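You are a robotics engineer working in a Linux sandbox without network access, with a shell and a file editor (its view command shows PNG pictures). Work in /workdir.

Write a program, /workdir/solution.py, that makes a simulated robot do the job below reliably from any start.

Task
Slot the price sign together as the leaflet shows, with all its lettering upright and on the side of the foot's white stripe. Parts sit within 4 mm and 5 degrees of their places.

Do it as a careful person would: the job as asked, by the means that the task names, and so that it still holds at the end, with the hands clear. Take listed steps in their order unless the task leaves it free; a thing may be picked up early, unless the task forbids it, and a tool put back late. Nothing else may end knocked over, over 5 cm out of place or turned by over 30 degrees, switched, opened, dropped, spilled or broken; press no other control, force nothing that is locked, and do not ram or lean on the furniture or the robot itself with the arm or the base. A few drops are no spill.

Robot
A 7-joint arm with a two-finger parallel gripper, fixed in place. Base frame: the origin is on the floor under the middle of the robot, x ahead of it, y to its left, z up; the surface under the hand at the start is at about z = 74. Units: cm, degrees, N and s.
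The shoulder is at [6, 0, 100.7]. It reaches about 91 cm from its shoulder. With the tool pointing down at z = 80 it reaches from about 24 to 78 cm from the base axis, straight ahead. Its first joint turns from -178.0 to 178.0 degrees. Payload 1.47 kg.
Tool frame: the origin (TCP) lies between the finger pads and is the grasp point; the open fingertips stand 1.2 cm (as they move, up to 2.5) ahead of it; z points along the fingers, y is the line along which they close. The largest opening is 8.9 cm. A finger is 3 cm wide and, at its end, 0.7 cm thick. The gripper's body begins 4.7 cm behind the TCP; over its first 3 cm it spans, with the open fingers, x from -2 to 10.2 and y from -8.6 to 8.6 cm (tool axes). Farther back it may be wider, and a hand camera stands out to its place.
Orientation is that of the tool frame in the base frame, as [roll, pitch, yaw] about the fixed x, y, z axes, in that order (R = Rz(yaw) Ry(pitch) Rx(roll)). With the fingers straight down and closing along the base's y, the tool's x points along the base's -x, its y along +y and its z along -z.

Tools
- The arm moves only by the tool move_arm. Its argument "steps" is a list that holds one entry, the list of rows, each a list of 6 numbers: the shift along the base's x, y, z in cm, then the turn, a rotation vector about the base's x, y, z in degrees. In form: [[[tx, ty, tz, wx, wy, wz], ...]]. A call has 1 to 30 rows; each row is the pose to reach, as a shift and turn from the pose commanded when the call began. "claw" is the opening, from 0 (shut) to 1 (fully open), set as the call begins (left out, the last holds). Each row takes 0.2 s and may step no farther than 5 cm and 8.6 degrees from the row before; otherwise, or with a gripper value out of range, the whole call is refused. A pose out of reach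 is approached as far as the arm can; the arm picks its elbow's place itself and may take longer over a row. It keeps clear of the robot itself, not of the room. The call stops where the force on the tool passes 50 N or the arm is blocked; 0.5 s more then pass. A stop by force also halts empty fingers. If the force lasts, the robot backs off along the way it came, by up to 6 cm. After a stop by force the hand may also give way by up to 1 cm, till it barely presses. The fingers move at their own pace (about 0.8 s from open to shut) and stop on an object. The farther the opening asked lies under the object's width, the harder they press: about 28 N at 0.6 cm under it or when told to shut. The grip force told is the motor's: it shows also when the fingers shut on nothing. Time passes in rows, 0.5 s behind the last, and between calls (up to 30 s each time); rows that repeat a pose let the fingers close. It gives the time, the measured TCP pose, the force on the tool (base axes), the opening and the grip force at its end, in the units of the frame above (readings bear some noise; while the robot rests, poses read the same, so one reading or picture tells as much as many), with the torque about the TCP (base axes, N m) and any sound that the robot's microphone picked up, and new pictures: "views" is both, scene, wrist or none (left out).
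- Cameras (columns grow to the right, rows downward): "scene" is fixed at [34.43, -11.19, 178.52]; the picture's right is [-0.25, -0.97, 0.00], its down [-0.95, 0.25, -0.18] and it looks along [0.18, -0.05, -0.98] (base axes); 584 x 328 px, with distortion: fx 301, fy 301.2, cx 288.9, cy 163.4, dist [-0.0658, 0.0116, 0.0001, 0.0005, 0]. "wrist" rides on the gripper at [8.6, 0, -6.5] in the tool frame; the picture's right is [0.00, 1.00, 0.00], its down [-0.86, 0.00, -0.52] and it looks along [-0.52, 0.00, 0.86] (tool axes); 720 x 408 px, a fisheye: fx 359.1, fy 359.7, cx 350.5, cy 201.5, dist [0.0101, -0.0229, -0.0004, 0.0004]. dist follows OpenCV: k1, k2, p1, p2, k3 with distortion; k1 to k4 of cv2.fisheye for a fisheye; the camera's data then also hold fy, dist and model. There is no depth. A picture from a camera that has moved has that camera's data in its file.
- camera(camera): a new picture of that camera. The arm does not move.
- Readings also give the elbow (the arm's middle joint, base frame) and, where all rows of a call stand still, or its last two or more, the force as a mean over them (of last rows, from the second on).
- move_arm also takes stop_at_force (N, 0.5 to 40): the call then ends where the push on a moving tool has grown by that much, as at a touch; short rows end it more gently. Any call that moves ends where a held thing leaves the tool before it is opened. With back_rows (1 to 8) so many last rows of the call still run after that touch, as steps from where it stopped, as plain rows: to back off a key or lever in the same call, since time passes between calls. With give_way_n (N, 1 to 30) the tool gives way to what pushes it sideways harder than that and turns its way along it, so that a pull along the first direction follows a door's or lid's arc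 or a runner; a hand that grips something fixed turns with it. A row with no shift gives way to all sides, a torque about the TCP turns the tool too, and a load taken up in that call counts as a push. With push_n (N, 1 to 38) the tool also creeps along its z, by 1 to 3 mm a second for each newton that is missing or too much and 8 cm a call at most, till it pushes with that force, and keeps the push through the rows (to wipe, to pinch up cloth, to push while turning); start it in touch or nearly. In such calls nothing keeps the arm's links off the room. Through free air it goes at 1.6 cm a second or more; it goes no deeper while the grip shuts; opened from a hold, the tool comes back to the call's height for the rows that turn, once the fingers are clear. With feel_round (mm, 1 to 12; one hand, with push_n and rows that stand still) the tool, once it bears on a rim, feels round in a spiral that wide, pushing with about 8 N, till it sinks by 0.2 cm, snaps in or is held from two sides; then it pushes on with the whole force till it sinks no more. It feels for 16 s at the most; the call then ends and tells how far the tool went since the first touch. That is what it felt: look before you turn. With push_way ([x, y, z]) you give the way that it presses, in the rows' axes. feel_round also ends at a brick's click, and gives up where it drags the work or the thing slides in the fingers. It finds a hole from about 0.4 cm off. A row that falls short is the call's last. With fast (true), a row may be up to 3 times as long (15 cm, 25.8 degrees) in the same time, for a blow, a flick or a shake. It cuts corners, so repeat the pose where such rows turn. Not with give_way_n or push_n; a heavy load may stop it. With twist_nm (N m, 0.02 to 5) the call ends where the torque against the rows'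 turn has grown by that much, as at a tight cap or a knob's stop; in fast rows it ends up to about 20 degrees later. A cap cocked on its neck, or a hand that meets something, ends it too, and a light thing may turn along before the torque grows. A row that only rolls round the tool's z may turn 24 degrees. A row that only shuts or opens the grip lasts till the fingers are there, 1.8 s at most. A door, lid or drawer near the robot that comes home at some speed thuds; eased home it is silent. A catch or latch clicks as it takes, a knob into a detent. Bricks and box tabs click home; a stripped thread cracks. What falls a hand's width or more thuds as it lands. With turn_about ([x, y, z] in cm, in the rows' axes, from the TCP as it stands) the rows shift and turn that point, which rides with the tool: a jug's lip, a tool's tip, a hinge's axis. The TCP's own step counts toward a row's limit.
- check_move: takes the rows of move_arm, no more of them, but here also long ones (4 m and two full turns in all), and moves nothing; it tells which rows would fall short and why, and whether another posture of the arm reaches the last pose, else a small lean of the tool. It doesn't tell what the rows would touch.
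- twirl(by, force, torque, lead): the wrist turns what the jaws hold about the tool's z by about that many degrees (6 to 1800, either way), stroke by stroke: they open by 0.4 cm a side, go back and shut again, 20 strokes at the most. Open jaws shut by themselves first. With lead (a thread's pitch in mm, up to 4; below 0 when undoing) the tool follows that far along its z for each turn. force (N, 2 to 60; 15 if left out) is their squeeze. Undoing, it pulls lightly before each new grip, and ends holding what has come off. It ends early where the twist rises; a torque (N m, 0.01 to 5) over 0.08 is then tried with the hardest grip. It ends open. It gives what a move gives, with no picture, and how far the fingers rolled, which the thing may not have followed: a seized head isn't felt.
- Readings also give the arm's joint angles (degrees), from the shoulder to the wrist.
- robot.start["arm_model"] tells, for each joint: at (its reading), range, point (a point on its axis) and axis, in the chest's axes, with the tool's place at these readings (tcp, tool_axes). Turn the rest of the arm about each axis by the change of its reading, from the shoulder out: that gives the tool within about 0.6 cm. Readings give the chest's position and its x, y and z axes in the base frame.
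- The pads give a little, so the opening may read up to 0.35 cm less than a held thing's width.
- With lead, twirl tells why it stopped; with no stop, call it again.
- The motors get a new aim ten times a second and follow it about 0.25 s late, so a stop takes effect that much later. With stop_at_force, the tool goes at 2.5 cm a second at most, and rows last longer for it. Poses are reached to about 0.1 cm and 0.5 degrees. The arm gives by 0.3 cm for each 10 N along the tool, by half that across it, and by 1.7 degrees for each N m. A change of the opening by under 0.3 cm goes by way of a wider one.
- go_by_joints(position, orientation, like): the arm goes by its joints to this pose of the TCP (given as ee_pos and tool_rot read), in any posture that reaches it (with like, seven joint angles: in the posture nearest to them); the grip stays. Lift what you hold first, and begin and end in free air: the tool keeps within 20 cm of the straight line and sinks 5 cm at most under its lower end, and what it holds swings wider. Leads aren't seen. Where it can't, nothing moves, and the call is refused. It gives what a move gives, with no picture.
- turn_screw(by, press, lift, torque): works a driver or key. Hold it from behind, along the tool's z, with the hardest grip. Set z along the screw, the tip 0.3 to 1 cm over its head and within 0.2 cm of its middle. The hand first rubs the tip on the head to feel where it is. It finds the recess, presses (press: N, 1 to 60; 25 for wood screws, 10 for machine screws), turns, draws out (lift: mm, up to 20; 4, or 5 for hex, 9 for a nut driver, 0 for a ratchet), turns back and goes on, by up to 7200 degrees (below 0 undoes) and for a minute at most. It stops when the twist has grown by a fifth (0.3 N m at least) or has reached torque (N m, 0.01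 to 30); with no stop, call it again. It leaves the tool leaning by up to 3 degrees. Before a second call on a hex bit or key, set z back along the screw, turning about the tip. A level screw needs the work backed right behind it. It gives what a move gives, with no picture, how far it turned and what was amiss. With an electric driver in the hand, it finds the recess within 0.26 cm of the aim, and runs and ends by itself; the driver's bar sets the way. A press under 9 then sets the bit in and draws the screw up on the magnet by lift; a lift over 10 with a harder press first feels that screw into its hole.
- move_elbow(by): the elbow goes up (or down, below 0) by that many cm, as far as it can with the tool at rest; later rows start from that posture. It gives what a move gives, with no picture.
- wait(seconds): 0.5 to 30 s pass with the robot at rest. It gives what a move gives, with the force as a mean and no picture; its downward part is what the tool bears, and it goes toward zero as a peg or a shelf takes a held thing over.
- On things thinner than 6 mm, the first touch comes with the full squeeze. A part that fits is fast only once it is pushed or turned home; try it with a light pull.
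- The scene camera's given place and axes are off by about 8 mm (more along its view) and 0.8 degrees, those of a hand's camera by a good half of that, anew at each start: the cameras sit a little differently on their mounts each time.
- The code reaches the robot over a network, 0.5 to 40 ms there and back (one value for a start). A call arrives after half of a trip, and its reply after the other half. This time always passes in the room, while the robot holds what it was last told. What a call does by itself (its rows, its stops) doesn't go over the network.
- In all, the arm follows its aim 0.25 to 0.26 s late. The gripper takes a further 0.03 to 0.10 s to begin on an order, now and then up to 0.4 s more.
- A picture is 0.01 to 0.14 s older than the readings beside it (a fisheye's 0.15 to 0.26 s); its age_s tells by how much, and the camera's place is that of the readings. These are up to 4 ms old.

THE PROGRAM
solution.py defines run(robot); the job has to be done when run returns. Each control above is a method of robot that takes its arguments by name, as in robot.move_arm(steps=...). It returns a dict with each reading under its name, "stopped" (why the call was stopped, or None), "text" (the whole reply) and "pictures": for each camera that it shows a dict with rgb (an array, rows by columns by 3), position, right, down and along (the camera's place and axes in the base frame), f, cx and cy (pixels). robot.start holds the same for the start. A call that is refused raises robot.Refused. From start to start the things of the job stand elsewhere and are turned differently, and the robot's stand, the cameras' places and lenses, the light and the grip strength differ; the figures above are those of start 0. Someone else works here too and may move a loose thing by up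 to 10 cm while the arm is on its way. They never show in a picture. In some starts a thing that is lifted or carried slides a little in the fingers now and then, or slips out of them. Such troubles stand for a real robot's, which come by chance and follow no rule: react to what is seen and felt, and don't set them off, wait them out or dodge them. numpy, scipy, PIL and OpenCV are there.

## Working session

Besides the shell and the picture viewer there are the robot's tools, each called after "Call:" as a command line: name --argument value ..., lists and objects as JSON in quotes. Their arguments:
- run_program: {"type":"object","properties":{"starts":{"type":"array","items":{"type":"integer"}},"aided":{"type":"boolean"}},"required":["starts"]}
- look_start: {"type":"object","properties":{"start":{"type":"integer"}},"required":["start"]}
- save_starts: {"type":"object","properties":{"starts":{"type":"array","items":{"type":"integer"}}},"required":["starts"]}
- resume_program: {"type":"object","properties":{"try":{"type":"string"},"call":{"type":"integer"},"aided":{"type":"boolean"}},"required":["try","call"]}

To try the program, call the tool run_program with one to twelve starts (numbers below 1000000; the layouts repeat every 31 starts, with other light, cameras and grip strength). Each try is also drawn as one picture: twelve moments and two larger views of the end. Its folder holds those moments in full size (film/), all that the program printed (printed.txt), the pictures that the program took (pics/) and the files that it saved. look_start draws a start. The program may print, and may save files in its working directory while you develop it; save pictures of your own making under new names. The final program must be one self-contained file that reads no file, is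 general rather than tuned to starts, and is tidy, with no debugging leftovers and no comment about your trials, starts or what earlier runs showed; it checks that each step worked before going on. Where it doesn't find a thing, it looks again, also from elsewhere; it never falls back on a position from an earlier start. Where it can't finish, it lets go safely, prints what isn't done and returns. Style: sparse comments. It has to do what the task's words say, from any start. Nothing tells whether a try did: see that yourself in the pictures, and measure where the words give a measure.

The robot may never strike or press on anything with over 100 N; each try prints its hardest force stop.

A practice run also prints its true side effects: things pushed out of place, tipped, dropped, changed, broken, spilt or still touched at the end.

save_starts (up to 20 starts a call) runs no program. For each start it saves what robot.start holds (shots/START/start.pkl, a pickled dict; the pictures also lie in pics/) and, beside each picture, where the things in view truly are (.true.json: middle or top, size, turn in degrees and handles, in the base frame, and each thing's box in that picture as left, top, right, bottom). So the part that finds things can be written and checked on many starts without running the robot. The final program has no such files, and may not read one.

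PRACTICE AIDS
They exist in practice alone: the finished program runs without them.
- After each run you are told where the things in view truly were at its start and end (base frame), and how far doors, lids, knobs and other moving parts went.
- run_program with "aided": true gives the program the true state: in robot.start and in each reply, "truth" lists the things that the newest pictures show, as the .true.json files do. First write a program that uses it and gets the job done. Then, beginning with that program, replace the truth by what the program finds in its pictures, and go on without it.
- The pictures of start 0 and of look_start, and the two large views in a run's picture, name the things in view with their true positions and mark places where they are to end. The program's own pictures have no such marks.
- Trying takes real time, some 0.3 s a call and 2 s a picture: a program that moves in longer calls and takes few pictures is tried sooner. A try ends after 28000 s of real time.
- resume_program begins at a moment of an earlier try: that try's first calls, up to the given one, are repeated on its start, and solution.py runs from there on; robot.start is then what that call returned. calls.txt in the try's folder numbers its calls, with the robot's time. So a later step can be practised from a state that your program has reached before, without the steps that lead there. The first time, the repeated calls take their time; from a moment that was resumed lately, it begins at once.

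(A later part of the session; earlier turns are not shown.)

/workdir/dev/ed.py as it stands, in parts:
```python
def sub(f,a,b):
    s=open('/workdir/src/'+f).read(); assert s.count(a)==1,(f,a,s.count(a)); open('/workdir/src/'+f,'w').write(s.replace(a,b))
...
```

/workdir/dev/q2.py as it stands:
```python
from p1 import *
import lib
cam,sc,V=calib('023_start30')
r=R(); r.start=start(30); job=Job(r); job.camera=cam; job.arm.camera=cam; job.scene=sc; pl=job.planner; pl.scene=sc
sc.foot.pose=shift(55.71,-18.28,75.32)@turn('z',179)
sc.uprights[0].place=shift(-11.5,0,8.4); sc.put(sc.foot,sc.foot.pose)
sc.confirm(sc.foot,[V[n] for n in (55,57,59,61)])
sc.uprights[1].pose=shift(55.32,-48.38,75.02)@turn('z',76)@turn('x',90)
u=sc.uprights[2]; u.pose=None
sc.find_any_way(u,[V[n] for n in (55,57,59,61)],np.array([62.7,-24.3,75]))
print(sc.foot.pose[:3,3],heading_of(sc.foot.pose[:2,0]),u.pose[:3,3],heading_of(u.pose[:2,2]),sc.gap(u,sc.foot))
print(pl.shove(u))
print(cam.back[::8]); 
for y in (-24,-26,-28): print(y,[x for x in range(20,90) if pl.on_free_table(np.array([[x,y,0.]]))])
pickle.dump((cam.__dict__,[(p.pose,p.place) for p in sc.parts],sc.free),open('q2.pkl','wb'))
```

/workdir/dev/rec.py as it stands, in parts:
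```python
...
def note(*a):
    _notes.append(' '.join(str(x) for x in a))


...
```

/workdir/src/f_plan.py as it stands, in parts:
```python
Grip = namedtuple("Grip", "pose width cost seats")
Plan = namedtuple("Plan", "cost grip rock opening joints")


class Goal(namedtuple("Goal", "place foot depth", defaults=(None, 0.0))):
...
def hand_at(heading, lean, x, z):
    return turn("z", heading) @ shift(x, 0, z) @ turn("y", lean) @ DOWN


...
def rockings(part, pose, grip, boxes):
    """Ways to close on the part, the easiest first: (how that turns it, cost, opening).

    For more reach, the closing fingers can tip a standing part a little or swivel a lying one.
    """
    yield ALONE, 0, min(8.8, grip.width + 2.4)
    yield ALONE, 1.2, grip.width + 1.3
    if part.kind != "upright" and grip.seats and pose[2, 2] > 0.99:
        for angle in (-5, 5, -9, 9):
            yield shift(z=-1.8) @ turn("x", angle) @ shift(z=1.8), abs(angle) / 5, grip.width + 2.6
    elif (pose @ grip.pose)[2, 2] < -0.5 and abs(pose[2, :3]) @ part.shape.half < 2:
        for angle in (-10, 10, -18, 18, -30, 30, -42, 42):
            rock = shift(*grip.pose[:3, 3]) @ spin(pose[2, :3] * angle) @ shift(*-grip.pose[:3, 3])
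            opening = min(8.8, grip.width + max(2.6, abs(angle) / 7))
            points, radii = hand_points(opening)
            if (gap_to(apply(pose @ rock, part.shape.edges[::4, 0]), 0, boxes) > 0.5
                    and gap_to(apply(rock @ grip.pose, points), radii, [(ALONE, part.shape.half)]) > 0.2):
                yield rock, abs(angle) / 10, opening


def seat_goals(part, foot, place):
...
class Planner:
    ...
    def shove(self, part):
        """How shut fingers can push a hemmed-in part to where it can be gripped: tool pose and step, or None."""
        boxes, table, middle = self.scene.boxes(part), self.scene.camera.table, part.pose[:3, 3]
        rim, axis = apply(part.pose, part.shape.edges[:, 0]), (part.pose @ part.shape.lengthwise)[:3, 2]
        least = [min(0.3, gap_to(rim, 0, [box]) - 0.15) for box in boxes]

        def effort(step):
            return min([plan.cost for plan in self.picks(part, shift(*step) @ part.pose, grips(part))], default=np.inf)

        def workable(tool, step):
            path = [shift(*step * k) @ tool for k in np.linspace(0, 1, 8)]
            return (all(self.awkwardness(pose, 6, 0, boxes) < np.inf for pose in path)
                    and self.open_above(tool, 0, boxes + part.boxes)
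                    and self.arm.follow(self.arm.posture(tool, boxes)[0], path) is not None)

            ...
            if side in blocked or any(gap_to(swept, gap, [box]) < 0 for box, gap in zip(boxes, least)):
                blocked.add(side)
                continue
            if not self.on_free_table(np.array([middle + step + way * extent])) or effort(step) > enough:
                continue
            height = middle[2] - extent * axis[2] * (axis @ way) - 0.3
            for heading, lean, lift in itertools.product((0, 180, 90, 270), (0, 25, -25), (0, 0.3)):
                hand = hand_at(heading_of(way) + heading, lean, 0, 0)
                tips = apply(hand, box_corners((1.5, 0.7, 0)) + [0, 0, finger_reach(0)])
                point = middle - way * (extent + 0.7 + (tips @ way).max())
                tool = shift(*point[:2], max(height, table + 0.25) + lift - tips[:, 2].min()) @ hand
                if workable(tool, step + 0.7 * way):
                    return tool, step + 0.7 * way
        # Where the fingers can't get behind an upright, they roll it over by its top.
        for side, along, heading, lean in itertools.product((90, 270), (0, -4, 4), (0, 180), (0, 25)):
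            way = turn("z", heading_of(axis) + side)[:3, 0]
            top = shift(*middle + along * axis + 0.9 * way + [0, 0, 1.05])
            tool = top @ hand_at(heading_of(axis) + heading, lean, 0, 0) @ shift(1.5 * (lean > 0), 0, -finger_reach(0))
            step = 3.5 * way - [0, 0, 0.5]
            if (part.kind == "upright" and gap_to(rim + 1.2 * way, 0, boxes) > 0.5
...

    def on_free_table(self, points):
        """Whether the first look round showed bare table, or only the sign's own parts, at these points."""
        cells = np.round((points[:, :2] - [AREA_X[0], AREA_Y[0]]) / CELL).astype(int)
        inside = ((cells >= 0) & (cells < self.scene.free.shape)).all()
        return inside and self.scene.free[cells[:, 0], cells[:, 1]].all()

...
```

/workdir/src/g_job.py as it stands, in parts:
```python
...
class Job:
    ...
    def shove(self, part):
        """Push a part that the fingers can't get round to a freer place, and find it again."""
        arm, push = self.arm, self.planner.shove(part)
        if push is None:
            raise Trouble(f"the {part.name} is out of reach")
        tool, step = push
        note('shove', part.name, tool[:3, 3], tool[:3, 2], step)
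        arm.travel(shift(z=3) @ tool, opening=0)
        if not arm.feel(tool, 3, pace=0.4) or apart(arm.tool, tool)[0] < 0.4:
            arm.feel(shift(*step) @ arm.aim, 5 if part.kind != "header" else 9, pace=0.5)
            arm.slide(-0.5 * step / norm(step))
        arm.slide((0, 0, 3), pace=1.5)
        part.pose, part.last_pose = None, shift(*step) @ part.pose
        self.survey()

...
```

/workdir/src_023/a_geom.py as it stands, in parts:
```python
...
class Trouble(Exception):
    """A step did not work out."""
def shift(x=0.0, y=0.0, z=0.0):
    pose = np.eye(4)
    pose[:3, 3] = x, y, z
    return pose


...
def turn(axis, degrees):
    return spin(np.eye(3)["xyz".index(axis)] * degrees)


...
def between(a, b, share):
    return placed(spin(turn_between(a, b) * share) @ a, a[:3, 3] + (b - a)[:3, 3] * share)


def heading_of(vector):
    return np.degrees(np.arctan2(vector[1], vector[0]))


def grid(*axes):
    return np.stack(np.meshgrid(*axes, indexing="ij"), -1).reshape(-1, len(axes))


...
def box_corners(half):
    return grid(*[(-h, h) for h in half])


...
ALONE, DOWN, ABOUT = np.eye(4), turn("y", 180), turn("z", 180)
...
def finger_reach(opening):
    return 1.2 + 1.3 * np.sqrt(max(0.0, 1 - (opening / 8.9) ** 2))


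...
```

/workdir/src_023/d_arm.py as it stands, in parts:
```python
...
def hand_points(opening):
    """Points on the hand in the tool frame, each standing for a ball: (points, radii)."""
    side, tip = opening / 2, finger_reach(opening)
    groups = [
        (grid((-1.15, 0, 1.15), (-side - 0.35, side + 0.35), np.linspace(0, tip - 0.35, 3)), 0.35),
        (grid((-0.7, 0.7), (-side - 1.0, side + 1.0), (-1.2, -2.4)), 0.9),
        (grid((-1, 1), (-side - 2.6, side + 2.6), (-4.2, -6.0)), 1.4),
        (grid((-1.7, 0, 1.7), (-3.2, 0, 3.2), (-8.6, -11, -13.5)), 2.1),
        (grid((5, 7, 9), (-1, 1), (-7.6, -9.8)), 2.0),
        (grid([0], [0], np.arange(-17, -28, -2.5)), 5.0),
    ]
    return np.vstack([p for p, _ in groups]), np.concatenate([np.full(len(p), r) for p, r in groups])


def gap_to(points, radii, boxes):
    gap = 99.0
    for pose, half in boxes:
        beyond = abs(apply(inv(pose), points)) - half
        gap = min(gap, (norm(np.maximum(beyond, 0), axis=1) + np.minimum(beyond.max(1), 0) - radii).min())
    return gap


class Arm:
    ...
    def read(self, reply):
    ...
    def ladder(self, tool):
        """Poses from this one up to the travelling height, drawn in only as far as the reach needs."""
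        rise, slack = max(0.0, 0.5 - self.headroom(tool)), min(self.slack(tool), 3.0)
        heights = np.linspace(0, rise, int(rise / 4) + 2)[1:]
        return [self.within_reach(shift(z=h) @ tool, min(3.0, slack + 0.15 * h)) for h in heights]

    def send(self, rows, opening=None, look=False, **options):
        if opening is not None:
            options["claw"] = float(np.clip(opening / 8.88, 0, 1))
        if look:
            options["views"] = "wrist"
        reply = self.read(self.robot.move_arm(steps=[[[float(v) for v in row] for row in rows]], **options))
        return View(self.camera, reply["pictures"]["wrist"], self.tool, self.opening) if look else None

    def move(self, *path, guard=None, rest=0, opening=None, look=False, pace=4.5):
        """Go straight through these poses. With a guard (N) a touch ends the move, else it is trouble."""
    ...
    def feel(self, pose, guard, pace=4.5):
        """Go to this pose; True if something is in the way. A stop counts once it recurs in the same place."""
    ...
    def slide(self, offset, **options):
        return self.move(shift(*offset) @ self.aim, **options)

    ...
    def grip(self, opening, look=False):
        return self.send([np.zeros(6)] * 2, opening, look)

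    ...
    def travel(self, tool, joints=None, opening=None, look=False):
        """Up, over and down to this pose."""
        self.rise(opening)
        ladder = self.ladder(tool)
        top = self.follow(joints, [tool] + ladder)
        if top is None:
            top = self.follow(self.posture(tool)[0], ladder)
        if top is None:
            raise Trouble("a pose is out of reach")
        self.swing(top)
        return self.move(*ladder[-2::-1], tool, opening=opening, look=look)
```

```bash
cd /workdir
cat > /tmp/e3.py <<'EOF'
exec(open('dev/ed.py').read())
G='a_geom.py'; A='d_arm.py'; P='f_plan.py'; J='g_job.py'
sub(G,'''        (grid((-0.7, 0.7), (-side - 1.0, side + 1.0), (-1.2, -2.4)), 0.9),
        (grid((-1, 1), (-side - 2.6, side + 2.6), (-4.2, -6.0)), 1.4),
        (grid((-1.7, 0, 1.7), (-3.2, 0, 3.2), (-8.6, -11, -13.5)), 2.1),
''','''        (grid((-1.15, 1.15), (-side - 1.1, side + 1.1), (tip - 1.1, tip - 2.1)), 0.35),
        (grid((-0.7, 0.7), (-side - 1.0, side + 1.0), (-1.2, -2.4)), 0.9),
        (grid((-1, 1), (-0.85 * side - 3.4, 0.85 * side + 3.4), (-4.5, -6.3)), 1.4),
        (grid((-1.7, 0, 1.7), (-3.2, 0, 3.2), (-8.6, -11, -13.5)), 2.1),
        (grid([-4.2], [0], (-9.3, -11.5)), 1.3),
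''')
sub(A,'''        return self.move(*ladder[-2::-1], tool, opening=opening, look=look)
''','''        view = self.move(*ladder[-2::-1], tool, guard=15, opening=opening, look=look)
        if self.stopped:
            raise Trouble("the hand met something on its way down")
        return view

    def rub(self, offset, force):
        """Move the tool slowly by this offset while it keeps pressing along the fingers."""
        self.send(np.outer(np.linspace(0, 1, 31)[1:], [*offset, 0, 0, 0]), push_n=force)
        self.aim = self.tool
''')
sub(P,'''                yield rock, abs(angle) / 10, opening
''','''                yield rock, abs(angle) / 10, opening
    yield ALONE, 2.6, grip.width + 0.8
''')
sub(P,'''box_corners((1.5, 0.7, 0)) + [0, 0, finger_reach(0)])
                point = middle - way * (extent + 0.7 + (tips @ way).max())
''','''box_corners((1.5, 1.3, 0)) + [0, 0, finger_reach(0)])
                point = middle - way * (extent + 0.6 + (tips @ way).max())
''')
between(P,'''                if workable(tool, step + 0.7 * way):''','''    def on_free_table''','''                if workable(tool, step + 0.9 * way):
                    return Push(tool, step + 0.9 * way, False)
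        # Where the fingers can't get behind an upright, they roll it over by its top.
        for side, along, heading, lean in itertools.product((90, 270), (0, -4, 4), (0, 180), (0, 25)):
            way = turn("z", heading_of(axis) + side)[:3, 0]
            top = shift(*middle + along * axis + 0.45 * way + [0, 0, 1.05])
            tool = top @ hand_at(heading_of(axis) + heading, lean, 0, 0) @ shift(1.5 * (lean > 0), 0, -finger_reach(0))
            if (part.kind == "upright" and gap_to(rim + 1.2 * way, 0, boxes) > 0.5
                    and gap_to(rim + 3 * way, 0, boxes) > 0.5 and workable(tool, 3.6 * way)):
                return Push(tool, 3.6 * way, True)
        return None

''')
sub(P,'''to where it can be gripped: tool pose and step, or None."""''','''to where it can be gripped, or None."""''')
sub(P,'''Plan = namedtuple("Plan", "cost grip rock opening joints")
''','''Plan = namedtuple("Plan", "cost grip rock opening joints")
Push = namedtuple("Push", "tool step rolls")
''')
sub(J,'''        tool, step = push
        note('shove', part.name, tool[:3, 3], tool[:3, 2], step)
''','''        tool, step, rolls = push
        note('shove', part.name, tool[:3, 3], tool[:3, 2], step, rolls)
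''')
sub(J,'''            arm.feel(shift(*step) @ arm.aim, 5 if part.kind != "header" else 9, pace=0.5)
            arm.slide(-0.5 * step / norm(step))
''','''            if rolls:
                arm.rub(step, 5)
            else:
                arm.feel(shift(*step) @ arm.aim, 5 if part.kind != "header" else 9, pace=0.5)
                arm.slide(-0.5 * step / norm(step))
''')
EOF
python3 /tmp/e3.py; python3 - <<'EOF'
import numpy as np
exec(open('/workdir/src/a_geom.py').read())
t=hand_at=None
EOF
cd dev; export OMP_NUM_THREADS=1; python3 q2.py | head -9; python3 p1.py > p1_new2.txt 2>&1; diff <(cut -d' ' -f1,3- p1_new.txt) <(cut -d' ' -f1,3- p1_new2.txt)
```

```text
any way upright [ 62.7  -24.27  75.15] [-1.   -0.01 -0.  ] 0.86 lying 0.85 4
[ 55.71 -18.3   75.32] 178.761153252852 [ 62.7  -24.28  75.12] 179.7074426978309 0.12167526525000483
(array([[  1.  ,  -0.01,  -0.  ,  62.69],
       [ -0.01,  -1.  ,   0.  , -25.18],
       [ -0.  ,   0.  ,  -1.  ,  78.67],
       [  0.  ,   0.  ,   0.  ,   1.  ]]), array([-0.02, -3.5 , -0.5 ]))
[72.5 72.5 72.5 72.5 72.5 72.5 86.  81.9 76.7 76.3 76.3 75.9 75.9 75.5 75.5 75.5 75.1 75.1 74.7 74.7 74.7 76.7 80.7 86.  86.  86.  86.  86.  86.  86.  86.  86.  86.
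 85.9 85.9 80.7 80.7]
-24 [22, 23, 24, 25, 26, 27, 28, 29, 30, 31, 32, 33, 34, 35, 36, 37, 38, 39, 40, 41, 42, 43, 44, 45, 46, 47, 48, 49, 50, 51, 52, 53, 54, 55, 56, 57, 58, 59, 60, 61, 62, 63, 64, 65, 66, 67, 68, 69, 70, 71, 72, 73, 74]Traceback (most recent call last):
  File "/tmp/e3.py", line 3, in <module>
    sub(G,'''        (grid((-0.7, 0.7), (-side - 1.0, side + 1.0), (-1.2, -2.4)), 0.9),
    ~~~^^^^^^^^^^^^^^^^^^^^^^^^^^^^^^^^^^^^^^^^^^^^^^^^^^^^^^^^^^^^^^^^^^^^^^^^^^^^^^^^
            (grid((-1, 1), (-side - 2.6, side + 2.6), (-4.2, -6.0)), 1.4),
            ^^^^^^^^^^^^^^^^^^^^^^^^^^^^^^^^^^^^^^^^^^^^^^^^^^^^^^^^^^^^^^
    ...<5 lines>...
            (grid([-4.2], [0], (-9.3, -11.5)), 1.3),
            ^^^^^^^^^^^^^^^^^^^^^^^^^^^^^^^^^^^^^^^^
    ''')
    ^^^^
  File "<string>", line 2, in sub
AssertionError: ('a_geom.py', '        (grid((-0.7, 0.7), (-side - 1.0, side + 1.0), (-1.2, -2.4)), 0.9),\n        (grid((-1, 1), (-side - 2.6, side + 2.6), (-4.2, -6.0)), 1.4),\n        (grid((-1.7, 0, 1.7), (-3.2, 0, 3.2), (-8.6, -11, -13.5)), 2.1),\n', 0)
```

```bash
cd /workdir; ls; cat /tmp/e3.py; grep -n "def hand_points" src/*.py; wc -l src/*.py
```

```text
build.sh
dev
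pics
runs
shots
solution.py
src
src_014
src_015
src_016
src_021
src_022
src_023
start0
v
exec(open('dev/ed.py').read())
G='a_geom.py'; A='d_arm.py'; P='f_plan.py'; J='g_job.py'
sub(G,'''        (grid((-0.7, 0.7), (-side - 1.0, side + 1.0), (-1.2, -2.4)), 0.9),
        (grid((-1, 1), (-side - 2.6, side + 2.6), (-4.2, -6.0)), 1.4),
        (grid((-1.7, 0, 1.7), (-3.2, 0, 3.2), (-8.6, -11, -13.5)), 2.1),
''','''        (grid((-1.15, 1.15), (-side - 1.1, side + 1.1), (tip - 1.1, tip - 2.1)), 0.35),
        (grid((-0.7, 0.7), (-side - 1.0, side + 1.0), (-1.2, -2.4)), 0.9),
        (grid((-1, 1), (-0.85 * side - 3.4, 0.85 * side + 3.4), (-4.5, -6.3)), 1.4),
        (grid((-1.7, 0, 1.7), (-3.2, 0, 3.2), (-8.6, -11, -13.5)), 2.1),
        (grid([-4.2], [0], (-9.3, -11.5)), 1.3),
''')
sub(A,'''        return self.move(*ladder[-2::-1], tool, opening=opening, look=look)
''','''        view = self.move(*ladder[-2::-1], tool, guard=15, opening=opening, look=look)
        if self.stopped:
            raise Trouble("the hand met something on its way down")
        return view

    def rub(self, offset, force):
        """Move the tool slowly by this offset while it keeps pressing along the fingers."""
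        self.send(np.outer(np.linspace(0, 1, 31)[1:], [*offset, 0, 0, 0]), push_n=force)
        self.aim = self.tool
''')
sub(P,'''                yield rock, abs(angle) / 10, opening
''','''                yield rock, abs(angle) / 10, opening
    yield ALONE, 2.6, grip.width + 0.8
''')
sub(P,'''box_corners((1.5, 0.7, 0)) + [0, 0, finger_reach(0)])
                point = middle - way * (extent + 0.7 + (tips @ way).max())
''','''box_corners((1.5, 1.3, 0)) + [0, 0, finger_reach(0)])
                point = middle - way * (extent + 0.6 + (tips @ way).max())
''')
between(P,'''                if workable(tool, step + 0.7 * way):''','''    def on_free_table''','''                if workable(tool, step + 0.9 * way):
                    return Push(tool, step + 0.9 * way, False)
        # Where the fingers can't get behind an upright, they roll it over by its top.
        for side, along, heading, lean in itertools.product((90, 270), (0, -4, 4), (0, 180), (0, 25)):
            way = turn("z", heading_of(axis) + side)[:3, 0]
            top = shift(*middle + along * axis + 0.45 * way + [0, 0, 1.05])
            tool = top @ hand_at(heading_of(axis) + heading, lean, 0, 0) @ shift(1.5 * (lean > 0), 0, -finger_reach(0))
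            if (part.kind == "upright" and gap_to(rim + 1.2 * way, 0, boxes) > 0.5
                    and gap_to(rim + 3 * way, 0, boxes) > 0.5 and workable(tool, 3.6 * way)):
                return Push(tool, 3.6 * way, True)
        return None

''')
sub(P,'''to where it can be gripped: tool pose and step, or None."""''','''to where it can be gripped, or None."""''')
sub(P,'''Plan = namedtuple("Plan", "cost grip rock opening joints")
''','''Plan = namedtuple("Plan", "cost grip rock opening joints")
Push = namedtuple("Push", "tool step rolls")
''')
sub(J,'''        tool, step = push
        note('shove', part.name, tool[:3, 3], tool[:3, 2], step)
''','''        tool, step, rolls = push
        note('shove', part.name, tool[:3, 3], tool[:3, 2], step, rolls)
''')
sub(J,'''            arm.feel(shift(*step) @ arm.aim, 5 if part.kind != "header" else 9, pace=0.5)
            arm.slide(-0.5 * step / norm(step))
''','''            if rolls:
                arm.rub(step, 5)
            else:
                arm.feel(shift(*step) @ arm.aim, 5 if part.kind != "header" else 9, pace=0.5)
                arm.slide(-0.5 * step / norm(step))
''')
src/d_arm.py:4:def hand_points(opening):
  142 src/a_geom.py
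  221 src/b_view.py
  147 src/c_search.py
  238 src/d_arm.py
  214 src/e_scene.py
  288 src/f_plan.py
  544 src/g_job.py
 1794 total
```

```bash
cd /workdir; cat src/a_geom.py src/d_arm.py
```

```text
"""Slot the price sign together: uprights, then blue, red and yellow slats, then the header.

Parts are found with the wrist camera by fitting their edges. Poses are 4x4 matrices in cm.
A part's x runs along the sign, its z is up and its lettering (or stripe) faces its -y.
"""
import contextlib
import functools
import itertools
from collections import namedtuple

import cv2
import numpy as np
from numpy.linalg import inv, norm
from scipy.spatial.transform import Rotation


class Trouble(Exception):
    """A step did not work out."""


def shift(x=0.0, y=0.0, z=0.0):
    pose = np.eye(4)
    pose[:3, 3] = x, y, z
    return pose


def spin(vector):
    pose = np.eye(4)
    pose[:3, :3] = Rotation.from_rotvec(vector, degrees=True).as_matrix()
    return pose


def turn(axis, degrees):
    return spin(np.eye(3)["xyz".index(axis)] * degrees)


def apply(pose, points):
    return points @ pose[:3, :3].T + pose[:3, 3]


def placed(pose, position):
    pose = pose.copy()
    pose[:3, 3] = position
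    return pose


def turn_between(a, b):
    return Rotation.from_matrix(b[:3, :3] @ a[:3, :3].T).as_rotvec(degrees=True)


def apart(a, b):
    return norm(a[:3, 3] - b[:3, 3]), norm(turn_between(a, b))


def between(a, b, share):
    return placed(spin(turn_between(a, b) * share) @ a, a[:3, 3] + (b - a)[:3, 3] * share)


def heading_of(vector):
    return np.degrees(np.arctan2(vector[1], vector[0]))


def grid(*axes):
    return np.stack(np.meshgrid(*axes, indexing="ij"), -1).reshape(-1, len(axes))


def first(count, things):
    return list(itertools.islice(things, count))


def box_corners(half):
    return grid(*[(-h, h) for h in half])


def passage(starts, ways, half):
    """Where lines enter and leave a box round the origin, in lengths of their ways."""
    one, two = (-np.array(half) - starts) / (ways + 1e-9), (np.array(half) - starts) / (ways + 1e-9)
    return np.minimum(one, two).max(-1), np.maximum(one, two).min(-1)


ALONE, DOWN, ABOUT = np.eye(4), turn("y", 180), turn("z", 180)
LOOKALIKES = (ALONE, ABOUT, DOWN, ABOUT @ DOWN)


class Shape:
    """A box, perhaps with a chamfered tenon at each end, and sample points along its edges."""

    def __init__(self, colour, half, step, tenon=None):
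        self.colour, self.half = colour, np.array(half)
        self.boxes = [self.half]
        self.edges = self.box_edges(self.half, step)
        if tenon:
            stem, tip = np.array(tenon) - [0, 0, 0.3], np.array(tenon) - [0.17, 0.17, 0]
            self.boxes += [stem, tip]
            body, stem, tip = self.edges, self.box_edges(stem, step), self.box_edges(tip, step / 1.5)
            self.edges = np.vstack([body[(body[:, 1, 1] == 0) | (abs(body[:, 0, 1]) > 0.65)],
                                    stem[(stem[:, 1, 2] == 1) & (abs(stem[:, 0, 2]) > half[2] + 0.1)],
                                    tip[tip[:, 1, 2] == 0]])
        self.corners = np.vstack([box_corners(box) for box in self.boxes])
        self.lengthwise = ALONE if tenon else turn("y", 90)
        self.at_rest = turn("x", 90) if tenon else ALONE

    @staticmethod
    def box_edges(half, step):
        """Rows of point, direction and the normals of the two faces that meet there."""
        samples = []
        for axis, a, b in itertools.product(range(3), (-1, 1), (-1, 1)):
            along, one, two = np.roll(np.eye(3), -axis, 0)
            for s in np.linspace(0.15 - half[axis], half[axis] - 0.15, max(4, int(2 * half[axis] / step))):
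                samples.append([along * s + (one * a + two * b) * half, along, one * a, two * b])
        return np.array(samples)


FOOT = Shape("wood", (14.5, 4.5, 1.4), 0.5)
UPRIGHT = Shape("wood", (1.2, 1.1, 7.0), 0.25, tenon=(0.6, 0.8, 8.9))
HEADER = Shape("wood", (14.0, 1.5, 2.25), 0.4)
SLAT_HALVES = {"name": (7.05, 0.4, 2.3), "price": (3.05, 0.4, 2.3)}
RESTS = {"name": Shape("wood", (6.45, 7.2, 0.8), 0.3), "price": Shape("wood", (2.45, 7.2, 0.8), 0.3)}
SLOT_PITCH, SLOT_FLOOR = 5.5, 0.6
MORTISES = (-11.5, 4.0, 11.5)
BAYS = {"name": -3.75, "price": 7.75}
ROWS = ("blue", "red", "yellow")
TENON = 1.9
TABLE, CLUTTER = 74.0, 21.5
EYE = shift(8.6, 0.0, -6.5) @ turn("y", -31)


def finger_reach(opening):
    return 1.2 + 1.3 * np.sqrt(max(0.0, 1 - (opening / 8.9) ** 2))


def finger_drop(opening, lean):
    """How far below the TCP the fingers end when the hand leans by this angle."""
    return finger_reach(opening) * np.cos(np.radians(lean)) + 1.5 * abs(np.sin(np.radians(lean)))


def finger_boxes(tool, opening):
    tip, boxes = finger_reach(opening), []
    for side in (-1, 1):
        boxes.append((tool @ shift(0, side * (opening / 2 + 0.6), tip / 2 - 1.4), (1.65, 0.6, tip / 2 + 1.6)))
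        boxes.append((tool @ shift(0, side * (opening / 2 + 1.7), -3.9), (1.9, 1.6, 3.1)))
    return boxes + [(tool @ shift(0, 0, -7.2), (2.4, 8.0, 2.8))]


@functools.lru_cache(maxsize=256)
def hand_points(opening):
    """Points on the hand in the tool frame, each standing for a ball: (points, radii)."""
    side, tip = opening / 2, finger_reach(opening)
    groups = [
        (grid((-1.15, 0, 1.15), (-side - 0.35, side + 0.35), np.linspace(0, tip - 0.35, 3)), 0.35),
        (grid((-0.7, 0.7), (-side - 1.0, side + 1.0), (-1.2, -2.4)), 0.9),
        (grid((-1, 1), (-side - 2.6, side + 2.6), (-4.2, -6.0)), 1.4),
        (grid((-1.7, 0, 1.7), (-3.2, 0, 3.2), (-8.6, -11, -13.5)), 2.1),
        (grid((5, 7, 9), (-1, 1), (-7.6, -9.8)), 2.0),
        (grid([0], [0], np.arange(-17, -28, -2.5)), 5.0),
    ]
    return np.vstack([p for p, _ in groups]), np.concatenate([np.full(len(p), r) for p, r in groups])


def gap_to(points, radii, boxes):
    gap = 99.0
    for pose, half in boxes:
        beyond = abs(apply(inv(pose), points)) - half
        gap = min(gap, (norm(np.maximum(beyond, 0), axis=1) + np.minimum(beyond.max(1), 0) - radii).min())
    return gap


class Arm:
    def __init__(self, robot, camera):
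        self.robot, self.camera = robot, camera
        model = robot.start["arm_model"]
        self.zero, self.range = np.array(model["at"]), np.array(model["range"])
        self.pivots, self.axes = np.array(model["point"]), np.array(model["axis"])
        self.axes /= norm(self.axes, axis=1)[:, None]
        self.chest, self.home = shift(*robot.start["chest position"]), shift(*model["tcp"])
        self.chest[:3, :3], self.home[:3, :3] = np.array(robot.start["chest axes"]).T, np.array(model["tool_axes"]).T
        self.shoulder = apply(self.chest, self.pivots[1])
        self.span = norm(self.pivots[3] - self.pivots[1]) + norm(self.pivots[5] - self.pivots[3])
        self.wrist = apply(inv(self.home), self.pivots[5])
        self.load = np.zeros((0, 3))
        self.ceiling = TABLE + CLUTTER
        self.read(robot.start)
        self.aim = self.tool

    def read(self, reply):
        self.tool = shift(*reply["ee_pos"])
        self.tool[:3, :3] = Rotation.from_euler("xyz", reply["tool_rot"], degrees=True).as_matrix()
        self.joints, self.opening = np.array(reply["joint angles"]), reply["gripper_width"]
        self.force = np.array(reply.get("mean force", reply["force"]))
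        self.stopped = reply["stopped"]
        if self.stopped:
            self.aim = self.tool
        return reply

    def forward(self, joints):
        rotation, origin, pivots, axes = self.chest[:3, :3], self.chest[:3, 3], [], []
        turns = Rotation.from_rotvec(self.axes * (joints - self.zero)[:, None], degrees=True).as_matrix()
        for step, pivot, axis in zip(turns, self.pivots, self.axes):
            pivots.append(rotation @ pivot + origin)
            axes.append(rotation @ axis)
            origin, rotation = origin + rotation @ (pivot - step @ pivot), rotation @ step
        pose = shift(*origin)
        pose[:3, :3] = rotation
        return pose @ self.home, np.array(pivots), np.array(axes)

    def solve(self, tool, joints):
        for _ in range(40):
            pose, pivots, axes = self.forward(joints)
            error = np.r_[tool[:3, 3] - pose[:3, 3], np.radians(turn_between(pose, tool)) * 30]
            if norm(error) < 0.03:
                return joints
            jacobian = np.vstack([np.cross(axes, pose[:3, 3] - pivots).T, axes.T * 30])
            step = np.degrees(jacobian.T @ np.linalg.solve(jacobian @ jacobian.T + np.eye(6), error))
            joints = np.clip(joints + step * min(1, 25 / abs(step).max()), self.range[:, 0] + 8, self.range[:, 1] - 8)
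        return None

    def follow(self, joints, poses):
        """The joint angles after going through these poses; None if the arm can't."""
        for pose in poses:
            joints = None if joints is None else self.solve(pose, joints)
        return joints

    def slack(self, tool):
        """How much farther (cm) the arm could stretch at this pose."""
        local = apply(inv(tool), self.shoulder)
        return self.span - np.hypot(norm(local[:2]) - norm(self.wrist[:2]), local[2] - self.wrist[2])

    def strain(self, joints):
        middle, half = self.range.mean(1), np.ptp(self.range, axis=1) / 2
        return (2 * (((joints - middle) / half) ** 6).sum() + (joints[2] / 130) ** 2 + (joints[4] / 250) ** 2
                + 0.4 * np.exp(-(joints[5] / 18) ** 2) + 0.8 * (joints[5] < 0) + max(0, -15 - joints[1]) / 8
                + max(0, joints[3] - 155) / 6 + max(0, 24 - joints[3]))

    def link_points(self, joints):
        pivots = self.forward(joints)[1]
        return np.linspace(pivots[3], pivots[5], 7), np.full(7, 6.5)

    def posture(self, tool, boxes=()):
        """The easiest joint angles in which the arm can come down to this pose, and their cost."""
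        if self.slack(tool) < 0.2:
            return None, np.inf
        bearing, options = heading_of(tool[:3, 3] - self.shoulder), []
        for swivel, roll in itertools.product((-45, 0, 45), (-110, 0, 110)):
            joints = self.solve(tool, np.array([bearing - swivel, 15, swivel, 100, 0, 65, roll]))
            if joints is not None:
                points, radii = self.link_points(joints)
                gap = min(gap_to(points, radii, boxes), (points[:, 2] - radii).min() - self.camera.table)
                options.append((joints, self.strain(joints) + abs(joints - self.joints).max() / 900 + max(0, 3 - gap)))
        ladder = self.ladder(tool)
        for joints, cost in sorted(options, key=lambda option: option[1]):
            if self.follow(joints, ladder) is not None:
                return joints, cost
        return None, np.inf

    def outline(self, tool):
        points, radii = hand_points(self.opening)
        return apply(tool, np.vstack([points, self.load])), np.r_[radii, np.zeros(len(self.load))]

    def headroom(self, tool):
        points, radii = self.outline(tool)
        return (points[:, 2] - radii).min() - self.ceiling

    def depth_at_back(self, points, radii):
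        """How far these balls reach into the back of the table, where the leaflet and the glasses stand."""
        limit = np.interp(points[:, 1], AREA_Y, self.camera.back) + 0.3 * (points[:, 2] - self.camera.table)
        return (points[:, 0] + radii - limit).max()

    def within_reach(self, tool, slack):
        inward = np.r_[(self.shoulder - tool[:3, 3])[:2], 0]
        for _ in range(120):
            if self.slack(tool) >= slack:
                break
            tool = shift(*inward / norm(inward) * 0.25) @ tool
        return tool

    def ladder(self, tool):
        """Poses from this one up to the travelling height, drawn in only as far as the reach needs."""
        rise, slack = max(0.0, 0.5 - self.headroom(tool)), min(self.slack(tool), 3.0)
        heights = np.linspace(0, rise, int(rise / 4) + 2)[1:]
        return [self.within_reach(shift(z=h) @ tool, min(3.0, slack + 0.15 * h)) for h in heights]

    def send(self, rows, opening=None, look=False, **options):
        if opening is not None:
            options["claw"] = float(np.clip(opening / 8.88, 0, 1))
        if look:
            options["views"] = "wrist"
        reply = self.read(self.robot.move_arm(steps=[[[float(v) for v in row] for row in rows]], **options))
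        return View(self.camera, reply["pictures"]["wrist"], self.tool, self.opening) if look else None

    def move(self, *path, guard=None, rest=0, opening=None, look=False, pace=4.5):
        """Go straight through these poses. With a guard (N) a touch ends the move, else it is trouble."""
        poses, start = [], self.aim
        for last, pose in zip((start,) + path, path):
            distance, angle = apart(last, pose)
            count = max(1, int(np.ceil(max(distance / pace, angle / 8))))
            poses += [between(last, pose, k / count) for k in range(1, count + 1)]
        poses += [path[-1]] * (2 if look else rest)
        view, options = None, {"stop_at_force": guard} if guard else {}
        while poses:
            batch, poses = poses[:30], poses[30:]
            rows = [np.r_[p[:3, 3] - self.aim[:3, 3], turn_between(self.aim, p)] for p in batch]
            self.aim = batch[-1]
            view = self.send(rows, opening, look and not poses, **options)
            if self.stopped and guard and "changed by as much" in self.stopped:
                way = (path[-1] - start)[:3, 3]
                self.aim = between(start, path[-1], (self.tool - start)[:3, 3] @ way / (way @ way))
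                break
            if self.stopped:
                raise Trouble("the arm was stopped: " + self.stopped)
        return view

    def feel(self, pose, guard, pace=4.5):
        """Go to this pose; True if something is in the way. A stop counts once it recurs in the same place."""
        for attempt in range(5):
            before = self.tool
            self.move(pose, guard=guard, pace=pace)
            if not self.stopped or (attempt and apart(before, self.tool)[0] < 0.15):
                break
        return bool(self.stopped)

    def slide(self, offset, **options):
        return self.move(shift(*offset) @ self.aim, **options)

    def ease(self, target):
        """Go to this pose, slowly at the end: the faster the arm goes, the more it wavers."""
        way = (self.aim - target)[:3, 3]
        way = way / max(1.0, norm(way))
        self.move(*[shift(*way * left) @ target for left in (0.8, 0.4, 0.2, 0.1, 0.05, 0.02, 0)])
        distance, angle = apart(self.tool, target)
        if distance > 0.7 or angle > 3:
            raise Trouble("the arm falls short of a pose")

    def grip(self, opening, look=False):
        return self.send([np.zeros(6)] * 2, opening, look)

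    def rise(self, opening=None):
        if self.headroom(self.aim) < 0:
            self.move(*self.ladder(self.aim), opening=opening)

    def swing(self, goal, splits=4):
        """Change the posture at travelling height, by way of raised postures where the way would sag."""
        tools = [self.forward(joints)[0] for joints in np.linspace(self.joints, goal, 13)]
        line = np.linspace(tools[0][:3, 3], tools[-1][:3, 3], 13)
        heights = [tool[2, 3] for tool in tools]
        clear = (min(map(self.headroom, tools[1:])) > -1.3 and min(heights) > min(heights[0], heights[-1]) - 3
                 and norm([tool[:3, 3] for tool in tools] - line, axis=1).max() < 14
                 and max(self.depth_at_back(*self.outline(tool)) for tool in tools[1:-1]) < 2)
        if clear or not splits:
            angles = Rotation.from_matrix(tools[-1][:3, :3]).as_euler("xyz", degrees=True)
            try:
                self.aim, before = tools[-1], self.aim
                self.read(self.robot.go_by_joints(position=tools[-1][:3, 3].tolist(), orientation=angles.tolist(),
                                                  like=goal.tolist()))
                if self.stopped:
                    raise Trouble("the arm was stopped: " + self.stopped)
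                return
            except self.robot.Refused:
                self.aim = before
                if not splits:
                    return self.move(tools[-1])
        via = tools[6]
        via = shift(z=max(0.0, line[6, 2] - via[2, 3], 1.5 - self.headroom(via))) @ via
        via = self.within_reach(shift(x=-max(0.0, self.depth_at_back(*self.outline(via)))) @ via, 4)
        middle = self.solve(via, (self.joints + goal) / 2)
        if middle is None:
            raise Trouble("the arm found no way")
        self.swing(middle, splits - 1)
        self.swing(goal, splits - 1)

    def travel(self, tool, joints=None, opening=None, look=False):
        """Up, over and down to this pose."""
        self.rise(opening)
        ladder = self.ladder(tool)
        top = self.follow(joints, [tool] + ladder)
        if top is None:
            top = self.follow(self.posture(tool)[0], ladder)
        if top is None:
            raise Trouble("a pose is out of reach")
        self.swing(top)
        return self.move(*ladder[-2::-1], tool, opening=opening, look=look)
```

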